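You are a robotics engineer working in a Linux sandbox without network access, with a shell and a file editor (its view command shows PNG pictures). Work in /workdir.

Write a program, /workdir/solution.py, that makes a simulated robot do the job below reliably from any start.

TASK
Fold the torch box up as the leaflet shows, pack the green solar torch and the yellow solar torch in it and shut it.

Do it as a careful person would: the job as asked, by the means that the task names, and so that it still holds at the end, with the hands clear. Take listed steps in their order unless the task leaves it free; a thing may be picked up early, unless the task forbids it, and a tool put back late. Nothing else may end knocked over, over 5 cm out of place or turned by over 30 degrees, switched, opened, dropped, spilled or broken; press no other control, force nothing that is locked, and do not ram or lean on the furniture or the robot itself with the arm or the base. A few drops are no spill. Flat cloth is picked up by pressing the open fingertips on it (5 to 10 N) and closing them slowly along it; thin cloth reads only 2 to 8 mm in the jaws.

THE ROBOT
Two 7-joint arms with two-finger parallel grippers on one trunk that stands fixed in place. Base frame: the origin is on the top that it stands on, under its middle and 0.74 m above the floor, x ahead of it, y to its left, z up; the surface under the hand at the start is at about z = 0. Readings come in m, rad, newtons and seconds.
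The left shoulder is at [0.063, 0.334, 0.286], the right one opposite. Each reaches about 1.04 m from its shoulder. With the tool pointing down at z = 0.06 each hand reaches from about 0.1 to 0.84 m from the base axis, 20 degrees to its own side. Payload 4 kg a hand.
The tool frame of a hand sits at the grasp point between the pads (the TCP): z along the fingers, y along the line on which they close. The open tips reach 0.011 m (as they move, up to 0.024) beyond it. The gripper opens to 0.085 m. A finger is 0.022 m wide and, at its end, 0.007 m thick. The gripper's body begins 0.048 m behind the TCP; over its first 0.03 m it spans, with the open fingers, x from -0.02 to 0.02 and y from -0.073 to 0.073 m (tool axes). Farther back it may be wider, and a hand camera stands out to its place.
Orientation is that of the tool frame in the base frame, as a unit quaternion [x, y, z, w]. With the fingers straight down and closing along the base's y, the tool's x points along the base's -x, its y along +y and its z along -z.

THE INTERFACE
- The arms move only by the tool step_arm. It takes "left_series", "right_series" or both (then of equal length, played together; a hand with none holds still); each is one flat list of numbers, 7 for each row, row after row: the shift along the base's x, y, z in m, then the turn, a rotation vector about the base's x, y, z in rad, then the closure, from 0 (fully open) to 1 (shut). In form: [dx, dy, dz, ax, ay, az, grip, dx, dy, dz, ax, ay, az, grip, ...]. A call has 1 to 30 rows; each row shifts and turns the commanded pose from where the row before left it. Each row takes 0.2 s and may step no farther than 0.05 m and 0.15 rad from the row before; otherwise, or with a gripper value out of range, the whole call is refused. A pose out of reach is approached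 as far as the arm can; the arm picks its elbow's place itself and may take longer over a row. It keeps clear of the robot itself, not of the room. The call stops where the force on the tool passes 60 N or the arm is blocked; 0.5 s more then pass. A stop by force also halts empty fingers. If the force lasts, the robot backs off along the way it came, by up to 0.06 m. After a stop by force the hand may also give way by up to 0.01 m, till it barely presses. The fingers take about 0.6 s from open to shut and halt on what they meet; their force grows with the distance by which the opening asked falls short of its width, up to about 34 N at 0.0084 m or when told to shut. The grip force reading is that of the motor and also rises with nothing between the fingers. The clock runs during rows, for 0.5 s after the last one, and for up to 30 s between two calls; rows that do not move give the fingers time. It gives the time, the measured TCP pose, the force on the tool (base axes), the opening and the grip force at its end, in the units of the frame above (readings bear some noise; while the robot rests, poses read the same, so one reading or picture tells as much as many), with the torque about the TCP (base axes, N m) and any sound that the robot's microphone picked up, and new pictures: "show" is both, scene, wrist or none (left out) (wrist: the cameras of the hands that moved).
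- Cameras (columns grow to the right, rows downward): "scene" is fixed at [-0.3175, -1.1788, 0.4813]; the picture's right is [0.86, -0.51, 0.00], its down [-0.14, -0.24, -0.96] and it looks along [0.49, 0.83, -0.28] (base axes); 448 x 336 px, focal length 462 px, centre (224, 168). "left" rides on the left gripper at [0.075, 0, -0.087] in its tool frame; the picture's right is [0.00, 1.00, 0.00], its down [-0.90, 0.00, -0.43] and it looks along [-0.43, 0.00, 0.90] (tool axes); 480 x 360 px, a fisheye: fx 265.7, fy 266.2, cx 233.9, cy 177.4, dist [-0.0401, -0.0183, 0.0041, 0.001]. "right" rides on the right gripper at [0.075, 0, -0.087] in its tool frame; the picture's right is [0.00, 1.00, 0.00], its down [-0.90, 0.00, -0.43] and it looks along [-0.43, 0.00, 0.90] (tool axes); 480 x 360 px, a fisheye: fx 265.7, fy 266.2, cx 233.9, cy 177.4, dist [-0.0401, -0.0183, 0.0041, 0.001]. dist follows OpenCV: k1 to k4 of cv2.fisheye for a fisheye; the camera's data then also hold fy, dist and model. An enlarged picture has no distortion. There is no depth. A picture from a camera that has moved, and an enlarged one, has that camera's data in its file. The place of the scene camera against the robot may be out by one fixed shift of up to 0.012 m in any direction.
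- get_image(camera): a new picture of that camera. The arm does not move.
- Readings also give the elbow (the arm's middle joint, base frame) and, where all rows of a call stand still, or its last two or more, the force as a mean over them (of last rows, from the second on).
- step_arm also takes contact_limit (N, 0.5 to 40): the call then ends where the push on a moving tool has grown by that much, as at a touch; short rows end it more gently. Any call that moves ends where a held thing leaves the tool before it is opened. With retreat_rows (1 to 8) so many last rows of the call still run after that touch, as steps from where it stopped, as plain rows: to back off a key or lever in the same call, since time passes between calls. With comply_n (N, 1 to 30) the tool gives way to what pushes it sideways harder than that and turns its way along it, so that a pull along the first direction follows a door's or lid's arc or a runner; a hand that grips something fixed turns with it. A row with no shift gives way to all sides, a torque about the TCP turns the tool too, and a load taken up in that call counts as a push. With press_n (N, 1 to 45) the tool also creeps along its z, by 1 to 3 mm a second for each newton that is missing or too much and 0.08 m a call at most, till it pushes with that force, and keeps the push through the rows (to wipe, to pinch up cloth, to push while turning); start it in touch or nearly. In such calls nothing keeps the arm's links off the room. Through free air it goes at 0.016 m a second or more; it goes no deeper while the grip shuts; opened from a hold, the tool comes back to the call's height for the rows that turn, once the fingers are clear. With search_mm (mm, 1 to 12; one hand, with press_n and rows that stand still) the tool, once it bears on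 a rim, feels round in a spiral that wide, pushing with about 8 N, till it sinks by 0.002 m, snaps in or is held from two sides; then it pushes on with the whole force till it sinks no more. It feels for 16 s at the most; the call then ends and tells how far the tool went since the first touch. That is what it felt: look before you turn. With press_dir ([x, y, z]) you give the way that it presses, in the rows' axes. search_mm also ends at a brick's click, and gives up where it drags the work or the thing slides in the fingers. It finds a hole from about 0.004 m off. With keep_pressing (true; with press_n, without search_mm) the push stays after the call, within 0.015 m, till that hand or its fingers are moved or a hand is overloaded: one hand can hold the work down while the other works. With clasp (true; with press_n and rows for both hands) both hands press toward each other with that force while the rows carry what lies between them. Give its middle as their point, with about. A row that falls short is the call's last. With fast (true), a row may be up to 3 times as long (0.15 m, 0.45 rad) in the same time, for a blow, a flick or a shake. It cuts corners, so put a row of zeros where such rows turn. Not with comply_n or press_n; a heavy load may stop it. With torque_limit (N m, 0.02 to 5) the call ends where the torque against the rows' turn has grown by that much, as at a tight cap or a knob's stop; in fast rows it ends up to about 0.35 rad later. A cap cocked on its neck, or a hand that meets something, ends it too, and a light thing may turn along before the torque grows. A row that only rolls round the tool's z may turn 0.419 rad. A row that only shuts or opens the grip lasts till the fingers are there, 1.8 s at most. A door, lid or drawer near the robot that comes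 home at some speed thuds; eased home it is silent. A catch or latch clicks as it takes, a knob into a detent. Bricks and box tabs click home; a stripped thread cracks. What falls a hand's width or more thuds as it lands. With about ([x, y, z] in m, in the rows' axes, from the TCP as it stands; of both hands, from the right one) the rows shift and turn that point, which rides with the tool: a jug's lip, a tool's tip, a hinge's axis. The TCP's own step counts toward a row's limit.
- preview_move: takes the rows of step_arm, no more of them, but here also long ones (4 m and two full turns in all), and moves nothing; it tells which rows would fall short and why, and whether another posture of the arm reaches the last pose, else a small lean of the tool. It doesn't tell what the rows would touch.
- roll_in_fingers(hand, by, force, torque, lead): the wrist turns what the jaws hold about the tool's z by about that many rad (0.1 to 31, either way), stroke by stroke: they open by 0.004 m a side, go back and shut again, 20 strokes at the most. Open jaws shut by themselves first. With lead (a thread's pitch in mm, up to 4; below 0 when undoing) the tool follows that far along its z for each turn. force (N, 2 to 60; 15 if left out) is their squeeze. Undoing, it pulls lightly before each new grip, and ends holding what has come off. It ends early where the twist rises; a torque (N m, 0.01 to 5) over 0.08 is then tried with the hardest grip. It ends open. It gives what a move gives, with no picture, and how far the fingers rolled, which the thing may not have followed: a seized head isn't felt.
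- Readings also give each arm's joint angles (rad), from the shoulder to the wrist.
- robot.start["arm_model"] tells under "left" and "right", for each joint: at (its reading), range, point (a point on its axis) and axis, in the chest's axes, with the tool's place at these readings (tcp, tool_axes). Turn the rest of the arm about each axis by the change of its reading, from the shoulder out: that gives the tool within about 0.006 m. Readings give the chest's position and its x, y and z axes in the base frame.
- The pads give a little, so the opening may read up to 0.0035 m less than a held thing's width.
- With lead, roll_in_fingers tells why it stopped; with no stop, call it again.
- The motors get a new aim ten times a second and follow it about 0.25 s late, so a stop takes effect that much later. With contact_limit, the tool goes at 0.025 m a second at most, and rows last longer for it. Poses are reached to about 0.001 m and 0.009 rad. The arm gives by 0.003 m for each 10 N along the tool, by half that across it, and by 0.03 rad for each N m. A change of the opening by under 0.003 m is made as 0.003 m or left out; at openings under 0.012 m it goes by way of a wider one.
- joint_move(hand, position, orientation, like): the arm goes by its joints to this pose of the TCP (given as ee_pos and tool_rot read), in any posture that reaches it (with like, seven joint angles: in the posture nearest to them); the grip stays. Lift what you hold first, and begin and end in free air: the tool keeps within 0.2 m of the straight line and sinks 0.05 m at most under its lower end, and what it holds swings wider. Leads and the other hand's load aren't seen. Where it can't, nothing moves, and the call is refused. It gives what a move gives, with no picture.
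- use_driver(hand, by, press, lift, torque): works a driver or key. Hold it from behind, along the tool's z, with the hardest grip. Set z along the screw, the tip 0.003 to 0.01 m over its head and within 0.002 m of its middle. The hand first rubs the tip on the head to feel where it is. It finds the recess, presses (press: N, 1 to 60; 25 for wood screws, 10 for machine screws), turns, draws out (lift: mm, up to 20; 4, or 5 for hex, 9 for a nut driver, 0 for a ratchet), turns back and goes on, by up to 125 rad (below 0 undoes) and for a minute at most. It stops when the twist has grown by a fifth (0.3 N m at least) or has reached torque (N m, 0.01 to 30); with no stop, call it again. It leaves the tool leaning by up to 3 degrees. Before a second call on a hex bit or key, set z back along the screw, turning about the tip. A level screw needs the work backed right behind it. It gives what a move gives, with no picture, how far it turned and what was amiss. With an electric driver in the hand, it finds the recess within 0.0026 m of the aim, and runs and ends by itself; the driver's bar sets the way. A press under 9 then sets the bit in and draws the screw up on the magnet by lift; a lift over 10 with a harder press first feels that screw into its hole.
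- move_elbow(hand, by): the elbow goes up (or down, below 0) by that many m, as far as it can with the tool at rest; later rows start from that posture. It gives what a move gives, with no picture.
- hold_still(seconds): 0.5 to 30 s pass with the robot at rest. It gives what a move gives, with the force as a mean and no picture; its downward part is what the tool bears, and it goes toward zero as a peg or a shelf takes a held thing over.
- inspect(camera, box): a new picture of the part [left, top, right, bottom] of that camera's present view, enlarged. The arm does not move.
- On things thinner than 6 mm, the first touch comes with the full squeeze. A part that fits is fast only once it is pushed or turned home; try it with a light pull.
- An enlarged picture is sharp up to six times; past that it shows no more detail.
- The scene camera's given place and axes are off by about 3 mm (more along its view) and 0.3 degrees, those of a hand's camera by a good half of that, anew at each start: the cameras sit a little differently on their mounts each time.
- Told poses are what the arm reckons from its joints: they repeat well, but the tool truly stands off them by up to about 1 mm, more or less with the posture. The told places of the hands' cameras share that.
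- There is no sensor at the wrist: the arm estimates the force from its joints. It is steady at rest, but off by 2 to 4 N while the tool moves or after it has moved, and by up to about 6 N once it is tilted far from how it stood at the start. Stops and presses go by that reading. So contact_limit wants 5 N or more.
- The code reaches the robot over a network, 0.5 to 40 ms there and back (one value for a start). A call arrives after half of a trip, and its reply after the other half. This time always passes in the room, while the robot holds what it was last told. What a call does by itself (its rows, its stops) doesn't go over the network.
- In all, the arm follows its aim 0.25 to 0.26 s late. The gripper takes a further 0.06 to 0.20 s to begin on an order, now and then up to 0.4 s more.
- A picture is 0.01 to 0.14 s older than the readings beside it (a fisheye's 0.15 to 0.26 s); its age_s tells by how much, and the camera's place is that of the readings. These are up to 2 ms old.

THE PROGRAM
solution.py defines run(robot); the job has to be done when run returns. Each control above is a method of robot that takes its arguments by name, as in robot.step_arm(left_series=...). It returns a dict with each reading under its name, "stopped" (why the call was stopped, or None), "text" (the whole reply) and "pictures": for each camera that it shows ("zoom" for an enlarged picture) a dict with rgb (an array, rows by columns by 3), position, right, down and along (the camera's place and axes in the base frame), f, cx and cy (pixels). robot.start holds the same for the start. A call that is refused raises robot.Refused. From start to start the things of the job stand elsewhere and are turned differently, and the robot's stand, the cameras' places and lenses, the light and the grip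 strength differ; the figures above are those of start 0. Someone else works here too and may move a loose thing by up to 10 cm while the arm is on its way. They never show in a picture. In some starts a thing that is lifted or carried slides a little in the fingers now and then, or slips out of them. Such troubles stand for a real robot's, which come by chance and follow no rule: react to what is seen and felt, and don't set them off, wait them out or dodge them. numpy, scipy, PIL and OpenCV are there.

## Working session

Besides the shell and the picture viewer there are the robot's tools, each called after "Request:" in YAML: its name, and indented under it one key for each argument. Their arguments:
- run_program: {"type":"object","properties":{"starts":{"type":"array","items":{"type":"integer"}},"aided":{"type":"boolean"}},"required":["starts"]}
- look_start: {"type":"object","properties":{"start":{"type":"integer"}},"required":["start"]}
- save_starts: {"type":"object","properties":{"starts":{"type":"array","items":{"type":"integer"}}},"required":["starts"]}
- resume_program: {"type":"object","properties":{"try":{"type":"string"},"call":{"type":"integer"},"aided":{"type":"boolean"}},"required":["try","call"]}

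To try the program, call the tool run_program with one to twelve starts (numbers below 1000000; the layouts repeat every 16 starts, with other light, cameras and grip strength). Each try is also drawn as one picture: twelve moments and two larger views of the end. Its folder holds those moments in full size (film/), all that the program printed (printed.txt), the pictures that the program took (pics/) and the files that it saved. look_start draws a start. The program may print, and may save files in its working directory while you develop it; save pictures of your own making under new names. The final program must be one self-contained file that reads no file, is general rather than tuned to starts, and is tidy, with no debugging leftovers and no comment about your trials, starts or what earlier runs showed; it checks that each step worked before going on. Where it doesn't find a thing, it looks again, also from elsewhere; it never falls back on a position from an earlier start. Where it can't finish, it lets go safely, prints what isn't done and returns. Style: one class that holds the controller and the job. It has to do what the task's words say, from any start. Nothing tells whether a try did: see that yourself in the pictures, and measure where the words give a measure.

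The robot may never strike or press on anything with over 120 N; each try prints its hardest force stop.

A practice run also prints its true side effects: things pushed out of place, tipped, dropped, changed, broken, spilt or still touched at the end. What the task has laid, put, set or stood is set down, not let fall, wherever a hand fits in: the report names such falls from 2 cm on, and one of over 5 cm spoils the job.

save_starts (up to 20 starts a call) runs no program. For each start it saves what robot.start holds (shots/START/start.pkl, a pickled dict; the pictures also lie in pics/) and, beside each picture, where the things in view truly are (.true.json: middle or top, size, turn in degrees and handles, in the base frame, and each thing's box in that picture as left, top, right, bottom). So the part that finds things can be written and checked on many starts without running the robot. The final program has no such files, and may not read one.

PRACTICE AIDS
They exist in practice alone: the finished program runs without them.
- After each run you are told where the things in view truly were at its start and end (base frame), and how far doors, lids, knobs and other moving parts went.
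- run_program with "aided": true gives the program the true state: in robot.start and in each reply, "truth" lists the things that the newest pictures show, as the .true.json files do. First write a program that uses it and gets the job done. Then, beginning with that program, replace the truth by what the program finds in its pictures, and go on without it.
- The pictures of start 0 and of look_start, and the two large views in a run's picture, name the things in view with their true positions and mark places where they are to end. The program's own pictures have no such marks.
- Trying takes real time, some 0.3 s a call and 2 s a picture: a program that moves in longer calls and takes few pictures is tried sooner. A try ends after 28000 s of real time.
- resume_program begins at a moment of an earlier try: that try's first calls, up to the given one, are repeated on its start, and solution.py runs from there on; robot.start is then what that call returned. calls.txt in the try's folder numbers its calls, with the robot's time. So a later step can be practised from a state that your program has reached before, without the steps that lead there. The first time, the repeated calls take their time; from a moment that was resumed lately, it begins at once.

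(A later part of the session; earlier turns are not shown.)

```bash
cd /workdir && cat src/d_plan.py
```

```text
    # ------------------------------------------------------------------ planning a step

    @property
    def across(self):
        return heading(self.box["yaw"])

    @property
    def along(self):
        return heading(self.box["yaw"] + 90)

    @property
    def far(self):
        """The sign of u on the side that is away from the robot."""
        return 1 if self.across[0] > 0 else -1

    def at(self, u, v, z=0.0):
        return place(self.box) + u * self.across + v * self.along + z * UP

    def angle(self, panel):
        return self.box.get(panel, 0.0)

    def slope(self):
        """How far the lid has come round from lying flat."""
        return self.angle("back wall") + self.angle("lid")

    def side_point(self, side, v, z):
        """The point at a height z over the middle of the upper part of a standing side."""
        return self.at(side * (SIDE_U + 0.054 * np.cos(np.radians(self.angle(f"{SIDES[side]} side")))), v, z)

    def things(self):
        """Points on the box and on the torches that are not in a hand."""
        lying = [torch_points(torch) for torch in self.torches if not torch.get("held")]
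        return np.vstack([np.zeros((0, 3)), *lying, *([covering(card_faces(self.box))] if self.box else [])])

    @contextlib.contextmanager
    def supposing(self, changes):
        box, self.box = self.box, {**self.box, **changes}
        try:
            yield
        finally:
            self.box = box

    def swept(self, states=()):
        """The points that the card fills as it is, resting on its floor and in the given states, for the box at the origin."""
        card = np.vstack([covering(card_faces({**self.box, **state, **posed(np.zeros(3))})) for state in [{}, {"floor": 0}, *states]])
        return card[np.unique((card / 0.006).round(), axis=0, return_index=True)[1]]

    def box_rooms(self, poses, card):
        """For each pose, what the card has to spare to the robot, to the leaflet and to tipping off the table."""
        def room(obstacle, points):
            local = (obstacle[:, :3] - poses[:, None] * [1, 1, 0]) @ spins(poses)
            return clearance(np.dstack([local, 0 * local[..., 0] + obstacle[:, 3]]), cKDTree(points))

        weight = np.array([np.vstack(card_faces({**self.box, **posed(np.zeros(3))})).mean(0), np.zeros(3)])
        return np.column_stack([room(self.fixtures(), card[card[:, 2] > 0.005]) - 0.002,
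                                room(self.footprint, card * [1, 1, 0]) - 0.01,
                                self.support(carried(weight, poses)).min(1) - 0.035])

    def passable(self, poses):
        """Which of the poses the box can be slid through: those with room, or with as much as it has now."""
        rooms = self.box_rooms(np.vstack([pose_of(self.box), poses]), self.swept())
        return (rooms[1:] > np.minimum(rooms[0], 0) - 0.002).all(1)

    def pins(self, spots):
        """The ways (cost, key) to hold the card down at one of the spots (cost, u, v)."""
        leans = [(0, UP)] + [(25, heading(self.box["yaw"] + way)) for way in range(0, 360, 45)]
        tools = [(0.0001 * lean[0], downward(heading(self.box["yaw"] + camera), *lean))
                 for camera in range(0, 360, 90) for lean in leans]
        spots = [(cost, self.at(u, v, CARD)) for cost, u, v in spots if self.support(self.at(u, v)) > 0.02]
        return [(cost + extra, (point + abs(axes[2, :2]) @ [PAD_HALF, PAD_THICK] * UP - TIP * axes[:, 2], axes, 1.0))
                for cost, point in spots for extra, axes in tools]

    def backstops(self):
        """The ways (cost, key) to stand the shut fingertips behind the upright back wall."""
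        tools = [(0.0001 * abs(way - 90), downward(heading(self.box["yaw"] + camera), lean, heading(self.box["yaw"] + way)))
                 for camera in range(0, 360, 90) for lean, way in ((20, 90), (30, 90), (40, 90), (35, 50), (35, 130))]
        return [(cost + 0.1 * abs(u), (self.at(u, END_V + 0.0025 + abs(self.along @ axes[:, :2]) @ [PAD_HALF, PAD_THICK], 0.03)
                                       - TIP * axes[:, 2], axes, 1.0)) for u in (0, -0.03, 0.03, -0.06, 0.06) for cost, axes in tools]

    def stands(self, hand, helps, card):
        """Those of the helps (cost, key) that a hand has room for, the best first."""
        if not helps:
            return []
        costs, keys = zip(*helps)
        filled, slack = self.shape(hand, keys, chained=False)
        slack = np.minimum(slack, self.shape(hand, [(p + HOVER * UP, axes, 1.0) for p, axes, _ in keys], chained=False)[1])
        slack[slack > 0] = np.minimum(slack[slack > 0], clearance(filled[slack > 0], card) + 0.01)
        order = np.argsort(costs - np.minimum(slack, AMPLE))
        return [(slack[i], costs[i], keys[i], filled[i] + BERTH) for i in order if slack[i] > SCANT]

    def share(self, strokes, helps=None, card=None, joins=0.0, chained=True, hands=HANDS):
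        """The plan with the most room: a hand, one of the strokes (cost, keys, details), and one of the helps for the other.

        The helper stays at home till the share joins of the stroke is done. card holds the points that the card will fill."""
        best, best_score, entry = None, -1.0, None
        chance = np.random.default_rng(self.attempt)
        for hand in hands:
            resting = self.shape(other(hand), [self.home(other(hand))])[0][0] + BERTH
            partners = None if helps else [(AMPLE, 0.0, None, resting)]
            for cost, keys, details in strokes:
                cost += chance.uniform(0, 0.003 * self.attempt)
                if AMPLE - cost <= best_score:
                    continue
                spread = [keys[i] for i in np.unique(np.linspace(0, len(keys) - 1, 14).round().astype(int))]
                filled, slack = self.shape(hand, [(keys[0][0] + HOVER * UP, *keys[0][1:])] + spread, chained)
                early, late = (part.reshape(-1, 4) for part in np.split(filled + BERTH, [int(joins * len(filled))]))
                slack = min(slack.min(), AMPLE, gap(resting, early) if joins else AMPLE)
                if slack <= SCANT or slack - cost <= best_score:
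                    continue
                if partners is None:
                    partners = self.stands(other(hand), helps(), cKDTree(card[(card[:, 2] > 0.012) & (joins == 0)]))
                for pin_slack, pin_cost, pin, pin_filled in partners:
                    if min(pin_slack, AMPLE) - pin_cost - cost <= best_score:
                        break
                    room = min(slack, pin_slack, gap(pin_filled, late))
                    if room > SCANT and room - pin_cost - cost > best_score:
                        best = Plan(room, hand, details, pin, np.vstack([early, late, pin_filled]))
                        best_score, entry = room - pin_cost - cost, keys[int(joins * len(keys))]
        if best and helps:
            (first, waits), (second, comes) = [(other(best.hand), best.pin), (best.hand, entry)][::-1 if joins else 1]
            if self.route(second, self.home(second), comes, self.shape(first, [waits])[0][0]) is None:
                return self.share(strokes, helps, card, joins, chained, [hand for hand in hands if hand != best.hand])
        return best

    def station(self, favourite):
        """The pose square to the robot at a given x, and shifted by a given amount the way that the lid points."""
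        way = np.sign(self.along[1])
        return {"x": favourite[0], "y": way * favourite[1], "yaw": 90 - 90 * way}

    def ranking(self, poses, favourite):
        """The poses' order: first those that are near the favourite station and need little turning."""
        x, y, yaw = (grid_steps(poses, pose_of(self.station(favourite))) * GRID).T
        return np.argsort(np.hypot(x, 0.6 * y) + 0.002 * np.minimum(yaw, 36) + 0.0005 * abs(wrap(poses[:, 2] - self.box["yaw"])))

    def places(self, favourite):
        poses = pose_of(self.station(favourite)) + np.mgrid[-0.3:0.07:0.015, -0.42:0.43:0.03, -180:180:12].reshape(3, -1).T
        return poses[self.ranking(poses, favourite)]

    def handles(self):
        """The ways to take a standing side, clear of the head of a packed torch: the side, v and the camera's way."""
        return [(side, v, facing) for side, v, facing in itertools.product(SIDES, (0, -0.045, 0.045), (1, -1))
                if self.angle(f"{SIDES[side]} side") > 42
                and not any(abs(v - lying) < 0.042 and side * heading(spin)[0] > 0 for lying, spin in self.packed)]

    def dragging_stroke(self, handle, poses):
        side, v, facing = handle
        outward, angle = np.array([side, 0, 0]), self.angle(f"{SIDES[side]} side")
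        point = [side * SIDE_U, v, 0] + (WALL - 0.024 + TIP) * raised(outward, angle)
        tool = downward(np.array([0, facing, 0]), 90 - angle, outward)
        tipped, origin = card_frames({**self.box, **posed(np.zeros(3))})["floor"]
        positions = carried((origin + tipped @ (point - CARD / 2 * UP))[None], poses)[:, 0]
        return [(position, axes, 0.55) for position, axes in zip(positions, spins(poses) @ tipped @ tool)]

    def plan_slide(self, poses, strokes):
        """A way to slide the box through the poses by one of the strokes (cost, keys, step), or None."""
        plan = self.share(strokes)
        if plan and self.passable(poses).all():
            trail = specks(np.vstack(carried(self.swept()[::2], poses)))
            return plan._replace(stroke=(plan.stroke, poses), filled=np.vstack([plan.filled, trail]))
        return None

    def plan_drag(self, poses):
        return self.plan_slide(poses, [(0.05 * abs(handle[1]), self.dragging_stroke(handle, poses), functools.partial(self.drag, handle))
                                       for handle in self.handles()])

    def plan_pushes(self, favourite):
        """The ways to slide the flat blank by a fingertip at its rim. It turns as a sheet does that rubs all over."""
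        plans, middle = [], self.at(0, 0.06)
        for (u, v, way), side, skew, length in itertools.product(RIM, SIDES, (0, 25, -25), (0.025, 0.05, 0.08)):
            point, inward = self.at(side * u, v), heading(self.box["yaw"] + 90 + side * (way - 90))
            shifts = np.linspace(0, length, 5)[:, None] * (turn(UP, skew) @ inward)
            turns = np.degrees(np.cross(point - middle, shifts)[:, 2]) / (0.16 ** 2 + (point - middle) @ (point - middle))
            poses = np.array([point + shift + turn(UP, by) @ (place(self.box) - point) + (self.box["yaw"] + by) * UP
                              for shift, by in zip(shifts, turns)])
            tips = point + np.vstack([-0.01 * inward, shifts]) - 0.0015 * UP
            options = [[self.leading(tip, inward, facing * inward) for tip in tips] for facing in (1, -1)]
            if self.support(tips).min() > 0.012:
                plans.append(self.plan_slide(poses, [(0.0, keys, functools.partial(self.push, keys)) for keys in options]))
        plans = [plan for plan in plans if plan]
        return [plans[i] for i in self.ranking(np.reshape([plan.stroke[1][-1] for plan in plans], (-1, 3)), favourite)]

    def drag_map(self):
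        """A grid of poses round that of the box, and for each hand and handle the least effort of dragging it there."""
        cells = np.mgrid[-14:15, -18:19, -15:15]
        poses = pose_of(self.box) + GRID * cells.reshape(3, -1).T
        passable = (poses[:, 0] < 0.42) & (abs(poses[:, 1]) < 0.4)
        passable[passable] = self.passable(poses[passable])
        free = np.tile(passable, (2 * len(self.handles()), 1))
        for row, (hand, handle) in zip(free, itertools.product(HANDS, self.handles())):
            row[passable] = self.shape(hand, self.dragging_stroke(handle, poses[passable]), chained=False)[1] > 0.008
        free = free.reshape(-1, *cells[0].shape)
        efforts, before = np.where(free & ~cells.any(0), 0, np.inf), None
        while not np.array_equal(efforts, before):
            stepped = minimum_filter(efforts, (1, 3, 3, 3), mode=("nearest", "nearest", "nearest", "wrap")) + 1
            efforts, before = np.where(free, np.minimum(np.minimum(efforts, stepped), efforts.min(0) + REGRASP), np.inf), efforts
        return poses, efforts.reshape(len(efforts), -1)

    def detour(self, goal, poses, efforts):
        """The legs, each a row of poses, along which a drag map leads to the goal; none if it does not."""
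        def cheapest(effort, beside):
            effort = effort + 0.01 * np.linalg.norm(grid_steps(poses, pose_of(self.box)), axis=1)
            return np.where(grid_steps(poses, beside).max(1) < 1.01, effort, np.inf)

        ends = cheapest(efforts.min(0) + 2 * grid_steps(poses, goal).max(1), goal)
        if np.isinf(ends.min()):
            return []
        cell = ends.argmin()
        way, legs = efforts[:, cell].argmin(), [[poses[cell], goal]]
        while efforts[way, cell] > 0:
            if efforts[way, cell] == efforts[:, cell].min() + REGRASP:
                way = efforts[:, cell].argmin()
                legs.insert(0, [poses[cell]])
            cell = cheapest(efforts[way], poses[cell]).argmin()
            legs[0].insert(0, poses[cell])
        return [np.array(leg) for leg in legs]

    def plan_drags(self, goal, drag_map):
        """One straight drag to the goal, or else several round what is in the way; none if neither will do."""
        here = pose_of(self.box)
        drags = [self.plan_drag(np.linspace(here, [*goal[:2], here[2] + wrap(goal[2] - here[2])], 14))]
        if not all(drags):
            drags = [self.plan_drag(leg) for leg in self.detour(goal, *drag_map())]
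        return drags if all(drags) else []

    def prepare(self, strokes, helps, states, favourite, joins=0.0):
        """Plan a step in which the card goes through the states; first move the box and the torches if need be."""
        def plans_at(poses):
            for pose in poses[(self.box_rooms(poses, card[card[:, 2] > 0.005]) > 0).all(1)]:
                with self.supposing(posed(pose)):
                    points = carried(card, pose[None])[0]
                    found = self.share(strokes(), helps, points, joins)
                if found:
                    yield found._replace(filled=np.vstack([found.filled, specks(points)])), pose

        wanted = 0.012
        for _ in range(8):
            card, slides, drag_map = self.swept(states), [], functools.cache(self.drag_map)
            plan, _ = next(plans_at(pose_of(self.box)[None]), (None, None))
            if self.handles() and not (plan and plan.room > wanted):
                patience = 25
                for option, pose in plans_at(self.places(favourite)):
                    if option.room > (plan.room + 0.003 if plan else 0) and (drags := self.plan_drags(pose, drag_map)):
                        plan, slides = option, drags
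                    patience -= plan is not None
                    if plan and plan.room > 0.016 or not patience:
                        break
            elif not plan:
                pushes = self.plan_pushes(favourite)
                slides = ([push for push in pushes if any(option.room > 0.008 for option, _ in plans_at(push.stroke[1][-1:]))] + pushes)[:1]
            if not plan and not slides:
                raise Trouble("there is no place where the hands can do this")
            filled = np.vstack([part.filled for part in (plan, *slides) if part])
            filled = filled[filled[:, 2] - filled[:, 3] < 0.08]
            blocking = [torch for torch in self.torches if clearance(filled, cKDTree(torch_points(torch))) < 0.012]
            if not blocking and not slides:
                return plan
            for torch in blocking:
                self.park(torch, filled)
            for _, hand, (step, poses), _, _ in slides:
                if grid_steps(poses[:1], pose_of(self.box)).max() < 0.75:
                    step(hand, poses)
                    wanted = SCANT
        raise Trouble("the box does not stay where it is put")
```

```bash
cd /workdir && head -c 29000 src/e_steps.py
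```

```text
    # ------------------------------------------------------------------ handling the card

    def approach(self, hand, key, grip):
        """Bring a hand to hover over a key while the other one is at home."""
        self.go_home(other(hand))
        self.travel(hand, key[0] + HOVER * UP, key[1], grip)
        self.check_box(self.view(hand))

    def pin(self, plan, wanted=0.008):
        """Hold the card down with the shut fingertips of the hand that does not fold; its lag tells how hard."""
        hand = other(plan.hand)
        self.approach(hand, plan.pin, 1.0)
        self.lower(hand, (plan.pin[0] + 0.006 * UP, None))
        lag = -0.005
        for _ in range(4):
            self.shift(hand, (lag - wanted) * UP, step=0.004)
            lag = self.pose(hand)[0][2] - self.aim[hand][0][2]
            if lag > wanted - 0.0014:
                return
        raise Trouble("the card is not pinned")

    def unpin(self, plan):
        self.shift(other(plan.hand), 0.025 * UP, step=0.012)

    def nip(self, hand, key):
        self.lower(hand, key[:2])
        self.take_hold(hand, "card", 0.75, 0.9, 1.0)

    def drag(self, handle, hand, poses):
        """Take a side between the fingers and slide the box through the poses."""
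        first, *keys = self.dragging_stroke(handle, np.vstack([pose_of(self.box), poses]))
        self.approach(hand, (first[0] - HOVER * (first[1][:, 2] + UP), first[1]), 0.55)
        self.nip(hand, first)
        self.outcomes = [posed(pose) for pose in poses[::-1]]
        self.move(hand, [(p + 0.001 * UP, axes) for p, axes, _ in keys] + [keys[-1][:2]], step=0.015, swing=0.05)
        self.box, self.outcomes = {**self.box, **posed(poses[-1])}, [{}]
        self.release(hand, 0.65)
        self.shift(hand, -0.05 * keys[-1][1][:, 2], step=0.02)
        self.see_box()

    def push(self, keys, hand, poses):
        """Slide the flat blank through the poses, with a fingertip that runs on the table."""
        self.approach(hand, keys[0], 1.0)
        self.lower(hand, (keys[0][0] + 0.008 * UP, None))
        self.outcomes = [posed(poses[-1])]
        self.move(hand, keys + shifted(keys[-1:], keys[0][0] - keys[1][0]), step=0.005)
        self.box, self.outcomes = {**self.box, **posed(poses[-1])}, [{}]
        self.shift(hand, 0.04 * UP, step=0.02)
        self.see_box()

    @staticmethod
    def leading(point, inward, camera):
        """The key that puts the leading edge of the shut fingertips at the point."""
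        axes = downward(camera)
        return point - axes @ [np.sign(camera @ inward) * PAD_HALF, 0, TIP], axes, 1.0

    def prying_stroke(self, hinge, outward, length, camera, angle=38, arch=0.0):
        """Push on the edge of a flat panel, carry it a little way up by friction and let it go.

        arch is what the panel shortens by as it bends. None if the finger would catch the table's edge instead."""
        def key(degrees, radius):
            return self.leading(hinge + radius * raised(outward, degrees) - depth * UP, -outward, camera)

        margin = self.support(hinge + length * outward)
        if -0.012 < margin < 0.018:
            return None
        depth = 0.0015 if margin > 0 else 0.003
        return ([key(0, length + 0.008)], [key(part * angle, length - 0.003 - part * arch) for part in np.linspace(0, 1, 9)],
                [key(angle, length + 0.012), key(0.7 * angle, length + 0.012), key(14, length + 0.012)])

    def pry_up(self, hand, approach, lift, release, bite):
        """Play a prying stroke, fitted to where the edge stops the finger and by a bite beyond. Returns the edge's offset."""
        inward = unit(lift[0][0] - approach[-1][0])
        self.travel(hand, approach[0][0] + 0.01 * UP, *approach[0][1:])
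        self.move(hand, approach, step=0.006)
        reached = -np.inf
        for extra in np.arange(-0.003, 0.0085, 0.0016):
            self.move(hand, [(lift[0][0] + extra * inward, None)], step=0.003)
            before, reached = reached, (self.pose(hand)[0] - lift[0][0]) @ inward
            if extra - reached > (0.0028 if reached - before < 0.0008 else 0.006):
                break
        else:
            raise Trouble("the finger does not feel the edge of the card")
        offset = (reached + 0.003) * inward
        self.move(hand, shifted(lift, offset + bite * inward), step=0.008)
        self.wait(3)
        self.move(hand, shifted(release, offset), step=0.015)
        return offset

    def get_under(self, plan, pry, keys, lifted, bite=0.0):
        """Bring the finger under a panel, prying that up unless it is lifted already. Returns the keys, fitted to its edge."""
        if not lifted:
            return shifted(keys, self.pry_up(plan.hand, *pry, bite + 0.0003 * self.attempt))
        self.travel(plan.hand, keys[0][0] + 0.01 * UP, *keys[0][1:])
        return keys

    def folding_stroke(self, hinge, outward, length, angle, camera):
        """Come under the lifted edge, walk the panel upright, then fold it over by its back."""
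        points = [hinge + (length + 0.01) * outward + 0.003 * UP]
        for a in [*np.arange(16, 90, 7.0), *np.arange(90, angle, 10.0), angle]:
            back = hinge + CARD / 2 * raised(outward, a - 90)
            points.append(back + length * raised(outward, a) - 0.001 * outward - (0.015 + back[2]) * UP if a < 90
                          else back + (length - 0.016) * raised(outward, a) + CARD / 2 * UP)
        return [self.leading(point, -outward, camera) for point in points]

    def fold_over(self, panel, hinges, way, length, spots, favourite, angle, outcome):
        """Crease a panel that lies on the table so far that it springs back to where it is wanted.

        hinges are (cost, u, v) on its crease; way is the direction in u and v in which it lies."""
        def strokes():
            outward, found = way[0] * self.across + way[1] * self.along, []
            for (cost, u, v), facing in itertools.product(hinges, (1, -1)):
                pry = self.prying_stroke(self.at(u, v), outward, length, facing * outward)
                fold = self.folding_stroke(self.at(u, v), outward, length, angle, facing * outward)
                found += [(cost, sum(pry, []) + fold, (pry, fold, outward))] if pry else []
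            return found

        plan = self.prepare(strokes, lambda: self.pins(spots), [{panel: a} for a in np.linspace(0, angle, 13)], favourite)
        hand, (pry, fold, outward) = plan.hand, plan.stroke
        self.pin(plan)
        self.outcomes = [outcome] + [{panel: a} for a in (1, 20, 35, 50, 65, 78, 104)]
        fold = self.get_under(plan, pry, fold, self.angle(panel) > 11 + 4 * self.attempt)
        self.move(hand, fold, step=0.01)
        self.wait(7)
        back = fold[:-int(angle / 20) - 2:-1]
        self.move(hand, back + [(back[-1][0] + 0.015 * outward, None)], step=0.015)
        self.shift(hand, 0.04 * UP)
        self.unpin(plan)
        self.see_box(0.04 + 0.75 * hinges[0][2])

    # ------------------------------------------------------------------ the leaflet's steps

    def raise_side(self, side):
        name = SIDES[side]
        hinges = [(0.02 * abs(v), side * SIDE_U, v) for v in (0, -0.035, 0.035, -0.068, 0.068)]
        spots = [(0.02 * abs(v) + 0.02 * abs(u), -side * u, v) for u in (0.0, 0.025, 0.05, -0.015) for v in (0, -0.06, 0.06)]
        self.fold_over(f"{name} side", hinges, (side, 0), WALL, spots, TRAY_STATION, 163 if self.angle(f"{name} side") > 70 else 160,
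                       {f"{name} side": 92, f"{name} front ear": -30, f"{name} back ear": -30})

    def fold_ear(self, side, end):
        """Take an ear between the fingers and turn it about its crease into the box.

        A loose box turns along, which leaves the ear short of square: near the table's edge and on a second go it is pinned."""
        def strokes():
            hinge = self.side_point(side, end * EAR_V, 0.046 + TIP)
            ways = [np.cos(a) * end * self.along - np.sin(a) * side * self.across
                    for a in np.radians(np.linspace(self.angle(ear), 153, 21))]
            options = [[(hinge + 0.042 * way, downward(facing * way), 0.55 if way is ways[0] else 1.0) for way in ways]
                       for facing in (1, -1)]
            return [(0.0, keys, keys) for keys in options]

        ear = f"{SIDES[side]} {ENDS[end]} ear"
        spots = [(0.0, u, v) for u in (0, -0.06, 0.06) for v in (-0.2, -0.12, 0.12, 0.2, 0.28)]
        pinned = self.angle(ear) > 45 or min(self.support(place(box)) for box in (self.box, self.station(TRAY_STATION))) < 0.07
        plan = self.prepare(strokes, (lambda: self.pins(spots)) if pinned else None, [{ear: a} for a in range(0, 150, 30)], TRAY_STATION)
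        hand, keys, yaw = plan.hand, plan.stroke, self.box["yaw"]
        if pinned:
            self.pin(plan, 0.004)
            self.travel(hand, keys[0][0] + HOVER * UP, *keys[0][1:])
        else:
            self.approach(hand, keys[0], 0.55)
        self.nip(hand, keys[0])
        self.outcomes = [{ear: a} for a in (87, -30, -10, 10)]
        self.move(hand, keys[1:])
        self.wait(7)
        self.move(hand, keys[:2 if self.angle(ear) > 45 else 12:-1])
        self.release(hand, 0.75)
        self.shift(hand, 0.04 * UP, step=0.02)
        if pinned:
            self.unpin(plan)
        self.see_box()
        if self.angle(ear) > 45:
            self.box[ear] = max(90 - 1.15 * abs(wrap(self.box["yaw"] - yaw)), 60)

    def front_point(self, u, root, roll, reach):
        """A point on the outer face of the inner wall, for given angles of the front wall and of the roll."""
        def way(degrees):
            return raised(-self.along, degrees)

        return (self.at(u, -END_V, CARD / 2) + WALL * way(root) + 0.005 * way(root + roll / 2)
                + reach * way(root + roll) + CARD / 2 * way(root + roll - 90))

    def front_stroke(self, u, first, second, sway):
        """Lift the far edge of the inner wall, push the front wall upright, then roll the wall over."""
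        def swayed(axes, part=1.0):
            return turn(np.cross(UP, self.far * self.across), sway * part) @ axes

        def nose(point, lean=0.0, under=0.0):
            axes = swayed(downward(first * self.along, lean, -self.along), (lean / 30) ** 2)
            return point - axes @ [first * PAD_HALF, 0, TIP - under], axes, 1.0

        def fork(point, lean, opening, offset):
            axes = swayed(downward(second * self.across, lean, -self.along))
            ahead = np.sign(axes[:, 1] @ self.along) * axes[:, 1]
            return point - offset * ahead - tip_reach(opening) * axes[:, 2], axes, 1 - opening / OPENING

        pry = self.prying_stroke(self.at(u, -END_V), -self.along, FRONT, first * self.along, 52, 0.003)
        lift = [nose(self.at(u, -END_V - FRONT - 0.01, 0.005))]
        lift += [nose(self.front_point(u, root, roll, 0.063), lean, under) for root, roll, lean, under in
                 ((12, 2, 5, 0.023), (17, 6, 18, 0.022), (22, 10, 30, 0.023), (28, 14, 30, 0.026), (35, 16, 30, 0.028))]
        lift += [nose(self.front_point(u, root, 18, 0.037), 30) for root in (45, 55, 65, 75, 85, 90)]
        roll = [fork(self.front_point(u, 90, roll, 0.037), 30, opening, opening / 2 + PAD_THICK)
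                for roll, opening in ((30, 0), (35, 0.02), (45, 0.045), (58, 0.045), (70, 0.045))]
        roll += [fork(self.at(u, -END_V - CARD / 2, z), lean, opening, -opening / 2) for z, lean, opening in
                 ((0.054, 30, 0.045), (0.052, 15, 0.045), (0.046, 0, 0.045), (0.032, 0, 0.04),
                  (0.024, 0, 0.032), (0.02, 0, 0.026), (0.021, 0, 0.02), (0.023, 0, 0.012))]
        if self.angle("inner wall") > 40:
            return [], [], [fork(self.at(u, -END_V - out, z), 30, 0.07, -0.035) for out, z in ((0.06, 0.04), (0.002, 0.05))] + roll[5:]
        return pry, lift, roll

    def lock_tabs(self, hand):
        """Close the fingers lightly on the double wall, easing it up, then push it down till its tabs click."""
        for inward, opening in ((0.0025, 0.003), (0.0, 0.003), (0.0, 0.0), (0.0, 0.0)):
            if self.width(hand) > 0.009:
                self.move(hand, [(self.aim[hand][0] + 0.002 * UP - inward * self.along, None, 1 - opening / OPENING)], rest=2)
        for opening in (0.003,) * 6 + (0.0015,) * 2:
            if not self.clicks and self.width(hand) < 0.009:
                self.move(hand, [(self.aim[hand][0] - 0.003 * UP, None, 1 - opening / OPENING)], step=0.002, rest=1)
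        self.set_grip(hand, 0.7)

    def roll_front_wall(self):
        def strokes():
            found = []
            for u, first, second, sway in itertools.product((0, 0.02, -0.02), (1, -1), (1, -1), (0, 12)):
                pry, lift, roll = self.front_stroke(u, first, second, sway)
                if pry is not None:
                    found.append((0.05 * abs(u) + 0.0004 * sway, sum(pry, []) + lift + roll, (pry, lift, roll)))
            return found

        def state(root, roll):
            return {"front wall": root, "wall top": roll / 2, "inner wall": roll / 2}

        spots = [(0.02 * v, u, v) for u in (0, -0.03, 0.03) for v in (0.02, 0.04, 0.055)]
        states = [state(a, 0) for a in range(15, 90, 15)] + [state(90, a) for a in range(30, 181, 15)]
        plan = self.prepare(strokes, lambda: self.pins(spots), states, TRAY_STATION)
        hand, (pry, lift, roll) = plan.hand, plan.stroke
        self.pin(plan)
        self.outcomes = [state(90, 180)] + [state(*pair) for pair in itertools.product((1, 15, 30, 45, 55), (0, 30, 60, 90, 110))]
        self.clicks = 0
        keys = self.get_under(plan, pry, lift + roll, self.angle("front wall") > 12, 0.0004)
        if lift:
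            self.move(hand, keys[:len(lift)], step=0.008, swing=0.07)
            self.wait(3)
        self.move(hand, keys[len(lift):], step=0.012, swing=0.1, rest=1)
        self.lock_tabs(hand)
        self.shift(hand, 0.075 * UP, step=0.02)
        self.unpin(plan)
        self.see_box()

    def tip_tray(self, farthest, last):
        """Take the empty tray by a side, tip it about its back crease to one angle to the table, and let it go at another."""
        def strokes():
            frames, found = [card_frames({**self.box, "floor": a})["floor"] for a in angles], []
            for side, facing, extra in itertools.product(SIDES, (1, -1), (0, 12, -12, -22)):
                lean = angles.mean() + extra
                point, tool = [side * SIDE_U, 0.001 * (lean - 33), 0.057], downward(np.array([0, facing, 0]), lean, [0, -1])
                keys = [(origin + axes @ point + 0.00003 * a * UP, axes @ tool, 1.0) for a, (axes, origin) in zip(angles, frames)]
                found += [(0.0001 * abs(extra), keys, keys)] if facing > 0 or lean < 26 else []
            return found

        angles, bend = np.linspace(self.angle("floor"), farthest, 13), sum(map(self.angle, ROCKERS))
        plan = self.prepare(strokes, None, [{"floor": a, "back wall": max(bend - a, 0)} for a in angles[::2]], LID_STATION)
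        hand, keys = plan.hand, plan.stroke
        self.approach(hand, keys[0], 0.55)
        self.nip(hand, keys[0])
        self.outcomes = [{"floor": last, "back wall": 0} if last > 8 else {"floor": 0, "back wall": bend + 4}]
        self.move(hand, keys, step=0.015, swing=0.07)
        if last != farthest:
            self.wait(7)
            self.move(hand, [key for a, key in zip(angles, keys) if a >= last][::-1], step=0.015, swing=0.07)
        self.release(hand, 0.65)
        self.shift(hand, HOVER * UP, step=0.02)
        self.see_box(0.1)

    def raise_back_wall(self):
        """Stand the tray up on its back wall: the table keeps that and the lid flat, so no other crease takes the bend."""
        self.tip_tray(93, 30)

    def rest_on(self, panel):
        """Rock the empty box about its back crease till the floor, or the back wall with the lid, lies on the table."""
        if self.angle(panel) > 8:
            angle = 3 if panel == "floor" else self.angle(panel) - 3
            self.tip_tray(angle, angle)
        if self.angle(panel) > 8:
            raise Trouble(f"the box does not rest on its {panel}")

    def fold_flap(self):
        self.rest_on("back wall")
        hinges = [(0.02 * abs(u), u, FLAP_V) for u in (0, -0.035, 0.035, -0.07, 0.07)]
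        spots = [(0.0, u, v) for u in (0, -0.04, 0.04, -0.08, 0.08) for v in (0.17, 0.19)]
        self.fold_over("flap", hinges, (0, 1), FLAP, spots, LID_STATION, 100, {"flap": 57})

    def fold_wing(self, side):
        self.rest_on("back wall")
        wing = f"{SIDES[side]} wing"
        hinges = [(0.0, side * WING_U, v) for v in (0.228, 0.245, 0.262)]
        spots = [(0.0, -side * u, v) for u in (0, 0.03, 0.06) for v in (0.17, 0.21, 0.25)]
        self.fold_over(wing, hinges, (side, 0), WING, spots, LID_STATION, 160 if self.angle(wing) > 70 else 157, {wing: 92})

    def lid_point(self, u, angles, reach):
        """A point on the outer face of the last panel, for angles of the back wall, the lid and the flap."""
        lengths = (WALL, LID)[:len(angles) - 1] + (reach,)
        return (self.at(u, END_V, CARD / 2) + CARD / 2 * raised(self.along, sum(angles) - 90)
                + sum(length * raised(self.along, a) for length, a in zip(lengths, np.cumsum(angles))))

    def lid_strokes(self, slopes):
        """The ways (cost, u, facing, keys) to come under the end of the lid and stand the back wall up with it.

        A lid that has been bent before is pushed at its crease instead, so that its wings still clear the ears."""
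        def key(angles, reach, lean, under=0.0):
            axes = turn(np.cross(UP, self.far * self.across), sway * lean / 30) @ downward(facing * self.along, lean, self.along)
            return self.lid_point(u, angles, reach) - axes @ [-facing * PAD_HALF, 0, TIP - under], axes, 1.0

        low = [angles for angles in ((2, 9), (8, 12), (13, 14), (19, 14), (26, 14), (33, 14))
               if sum(angles) > self.slope() - 12 or angles[0] > 15]
        for u, facing, sway, slope in itertools.product(self.far * np.array([0, 0.04, -0.04, 0.07]), (1, -1), (0, 15), slopes):
            if self.angle("lid") > 20:
                keys = [key((back, self.angle("lid")), 0.012, min(130 - 1.3 * back, 30))
                        for back in np.linspace(self.angle("back wall") - 14, 90, 8)]
                keys = shifted(keys[:1], 0.02 * self.along) + keys + [key((90, 36), 0.04, 8)]
            else:
                keys = [key(low[0], LID + 0.045, slope, 0.014)]
                keys += [key(angles, LID, slope, min(0.013 + 0.0005 * angles[0], 0.022)) for angles in low]
                keys += [key((back, 14), LID, 30, 0.022) for back in (40, 46)]
                keys += [key(angles, reach, lean) for angles, reach, lean in
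                         (((54, 14), 0.135, 30), ((62, 14), 0.13, 30), ((66, 15), 0.1, 30), ((70, 16), 0.07, 30),
                          ((80, 18), 0.07, 27), ((90, 20), 0.07, 18), ((90, 32), 0.07, 8))]
            yield 0.05 * abs(u) + 0.0003 * sway - 0.0002 * (slope - 30), u, facing, keys

    def shutting_stroke(self, u, first, second):
        """Bend the lid over; then, with one finger on it, tuck the flap in with the other and press the lid home."""
        def fork(angles, reach, offset, opening=0.08):
            return (self.lid_point(u, angles, reach) + offset * self.along + tip_reach(opening) * UP,
                    downward(second * self.across), 1 - opening / OPENING)

        over = [self.leading(self.lid_point(u, (90, lid), reach), -self.along, first * self.along)
                for lid, reach in ((42, 0.075), (52, 0.09), (60, 0.11))] + [fork((90, 62), 0.13, PAD_THICK, 0)]
        tuck = [fork(angles, reach, 0.04) for angles, reach in
                (((90, 61), 0.133), ((90, 62), LID), ((89, 62, 66), 0.018), ((89, 62, 66), 0.04), ((88, 63, 76), 0.039),
                 ((87, 64, 86), 0.038), ((86, 66, 96), 0.036), ((84, 70, 107), 0.035), ((84, 76, 105), 0.028), ((85, 80, 97), 0.021))]
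        return over, tuck + [fork((87, lid), reach, -0.04) for lid, reach in ((81, 0.09), (86, 0.115), (90, 0.139), (93.5, 0.139))]

    def prepare_shutting(self):
        def strokes():
            found = []
            for (cost, u, first, upright), second in itertools.product(self.lid_strokes([30, 18]), (1, -1)):
                over, tuck = self.shutting_stroke(u, first, second)
                found.append((cost, upright + over + tuck, (upright + over, tuck)))
            return found

        states = [{"back wall": a, "lid": 14} for a in (50, 70)] + [{"back wall": 90, "lid": a} for a in (20, 45, 70)]
        return self.prepare(strokes, self.backstops, states, LID_STATION, joins=0.5)

    def shut_lid(self):
        """One hand brings the lid over and tucks the flap in; the other keeps the box from sliding away from it."""
        plan = self.prepare_shutting()
        hand, (over, tuck) = plan.hand, plan.stroke
        self.approach(hand, over[0], 1.0)
        self.lower(hand, over[0])
        self.outcomes = [{"back wall": back, "lid": lid, "flap": flap} for back, lid, flap in
                         ((88, 92, 88), (88, 80, 80), (85, 65, 60), (60, 55, 60), (45, 45, 60), (39, 33, 60), (35, 8, 57))]
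        self.move(hand, over, step=0.012, swing=0.1)
        self.box.update({"back wall": 90, "lid": 62})
        self.travel(other(hand), plan.pin[0] + 0.015 * self.along, *plan.pin[1:])
        self.move(other(hand), [plan.pin], step=0.005)
        if self.move(hand, tuck, step=0.008, contact_limit=16):
            raise Trouble("the flap does not go in")
        self.wait(7)
        self.shift(hand, 0.03 * UP, step=0.005)
        self.shift(other(hand), 0.02 * self.along + 0.01 * UP, step=0.01)
        self.wait(5)
        self.see_box()

    # ------------------------------------------------------------------ the torches

    @staticmethod
    def grasp(torch, facing, lean, roll):
        """The pose that holds a torch by its body, with the wrist leaning along it and rolled round it."""
        axes, origin = torch_frame(torch)
        ahead = np.array([1.0, 0.0, 0.0])
        return origin + axes @ TORCH_GRIP + 0.0003 * abs(roll) * UP, axes @ turn(ahead, roll) @ downward(facing * ahead, lean, ahead)

    def plan_carry(self, torch, places, leans, rolls=(0,)):
        """The best way to take a torch by its body to one of the places (cost, torch)."""
        around = self.things()
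        around = cKDTree(around[(around[:, 2] > 0.012) & (cKDTree(torch_points(torch)).query(around)[0] > 1e-6)])
        strokes = []
        for way in itertools.product((1, -1), leans, rolls):
            start = *self.grasp(torch, *way), 0.25
            ends = [(*self.grasp(goal, *way), 0.4) for _, goal in places]
            filled = self.shape(HANDS[0], [start, *ends], chained=False)[0][:, ARM_BALLS:]
            camera_clear = clearance(filled[:, :3], around) > 0.004
            if (camera_clear[0] and clearance(filled[0], around) > -0.008
                    and any(self.shape(hand, [start])[1][0] > SCANT for hand in HANDS)):
                strokes += [(cost + 0.0003 * abs(way[1]) + 0.001 * abs(way[2]), [start, end], (way, goal))
                            for (cost, goal), end, clear in zip(places, ends, camera_clear[1:]) if clear]
        return self.share(sorted(strokes, key=lambda stroke: stroke[0]), chained=False)

    def carry(self, torch, plan, floor):
        hand, (way, goal) = plan.hand, plan.stroke
        position, axes = self.grasp(torch, *way)
        self.go_home(other(hand))
        self.travel(hand, position + HOVER * UP, axes, 0.15)
        views = [self.view(hand)]
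        seen = fit_torch(views, torch)
        share, pixels = agreement(views, "torch", torch_faces(seen))
        if share < 0.85 or pixels < 1500 or np.linalg.norm(place(seen) - place(torch)) > 0.025:
            raise Trouble("the torch is not where it was")
        torch.update(seen)
        position, axes = self.grasp(torch, *way)
        self.lower(hand, (position + 0.05 * UP, axes, 0.25), (position, None))
        load = (torch_points(torch)[::3] - position) @ axes
        self.take_hold(hand, (position, axes, load), 0.35, 0.5, 1.0)
        if not 0.028 < self.width(hand) < 0.05:
            raise Trouble("the torch is not between the fingers")
        torch["held"] = True
        self.shift(hand, 0.02 * UP, step=0.01)
        position, axes = self.grasp(goal, *way)
        self.travel(hand, position + LIFT * UP, axes, load=load)
        view = self.view(hand)
        self.check_box(view)
        slid = slide_in_fingers(view, goal)
        self.shift(hand, -slid, step=0.02)
        self.set_down(hand, position - slid + floor * UP)
        torch.update(goal, tilt=0.0, held=False)

    def set_down(self, hand, position):
        if self.width(hand) < 0.025:
            raise Trouble("the torch has slipped out")
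        self.move(hand, [(position, None)], contact_limit=8)
        if self.pose(hand)[0][2] > position[2] + 0.02:
            raise Trouble("the torch does not go down")
        self.release(hand, 0.38)
        self.shift(hand, HOVER * UP, step=0.02)

    def park(self, torch, keep_clear=np.zeros((0, 4)), suits=bool):
        """Lay a torch aside in a place that suits, clear of the given balls and, if it can be, of where the box is yet to go."""
        rolled = {"front wall": 90, "wall top": 90, "inner wall": 90}
        stations = [{}, self.station(TRAY_STATION), {**self.station(LID_STATION), **rolled}]
        cards = [covering(card_faces({**self.box, **station}), 3) for station in stations[::2 if self.angle("inner wall") == 90 else 1]]
        corridor = cKDTree(np.vstack([a + part * (b - a) for a, b in zip(cards, cards[1:]) for part in np.linspace(0, 1, 5)]))
        grid = np.array(list(itertools.product(np.arange(-0.2, 0.6, 0.02), np.arange(-0.8, 0.81, 0.02), range(0, 180, 45))))
        half = 0.06 * np.array([heading(yaw) for yaw in grid[:, 2]])
        middles = grid * [1, 1, 0] + 0.025 * UP
        bodies = balls(middles - half, middles + half, 0.03, 4)
        second = [torch_points(t) for t in self.torches if t is not torch]
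        free = ((self.support(bodies).min(1) > 0.04) & (gap(bodies, self.fixtures()) > 0.02)
                & (clearance(bodies, cKDTree(np.vstack([*second, self.leaflet.data * [1, 1, 0]]))) > 0.04)
                & (clearance(bodies, cKDTree(np.vstack([cards[0], keep_clear[keep_clear[:, 3] == 0, :3]]))) > 0.025)
                & (gap(bodies, np.vstack([keep_clear[keep_clear[:, 3] > 0], self.post])) > 0.02))
        reach = np.min([np.linalg.norm(middles - shoulder * [1, 1, 0], axis=1) for shoulder in self.shoulder.values()], axis=0)
        costs = (0.3 * np.maximum(0.08 - clearance(bodies, corridor), 0) + 0.2 * np.maximum(0.08 - self.support(bodies).min(1), 0)
                 + 0.3 * np.maximum(0.28 - reach, 0) + 0.1 * np.maximum(0.15 - grid[:, 0], 0)
                 + 0.015 * np.linalg.norm(middles - place(torch), axis=1))
        places = ((costs[i], posed(grid[i] + [0, 0, flip])) for i in np.flatnonzero(free)[np.argsort(costs[free])][::2]
                  for flip in (0, 180) if suits(posed(grid[i] + [0, 0, flip])))
        while batch := list(itertools.islice(places, 240)):
            if plan := self.plan_carry(torch, batch, (0, 15, -15, 30, -30), (0, 12, -12)):
                self.carry(torch, plan, 0.0)
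                return self.see_box()
        raise Trouble("there is no place to lay a torch aside")

    def pack(self):
        """Lay the next torch in the box, across it; the second one goes head to tail with the first."""
        def plan_from(lying):
            places = [(0.0, posed(self.at(0, v) + [0, 0, self.box["yaw"] + spin])) for spin in turns]
            return self.plan_carry(lying, places, (0, 15, -15))

        if not self.packed:
            self.rest_on("floor")
            self.prepare_shutting()
        torch, v, turns = self.torches[0], -0.019, (0, 180)
        for first_v, first_turn in self.packed:
            v, turns = 0.044 if first_v < 0.012 else -0.019, [180 * (abs(first_turn) < 90)]
        plan = plan_from(torch)
        if plan:
            self.carry(torch, plan, CARD)
            views = self.see_box()
            torch.update(fit_torch(views, torch))
            if agreement(views, "torch", torch_faces(torch))[0] < 0.75:
                raise Trouble("the torch does not lie where it was set down")
        if self.stowed(torch):
            self.count_packed(torch)
        elif not plan:
            self.park(torch, suits=plan_from)

    # ------------------------------------------------------------------ the job

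    def let_go(self):
        """Put back what is carried, open the fingers that hold something and take both hands away."""
        for hand in sorted(HANDS, key=lambda h: -self.pose(h)[0][2]):
            self.aim[hand] = self.pose(hand)
            with contextlib.suppress(Trouble):
                if isinstance(self.holding[hand], tuple) an
```

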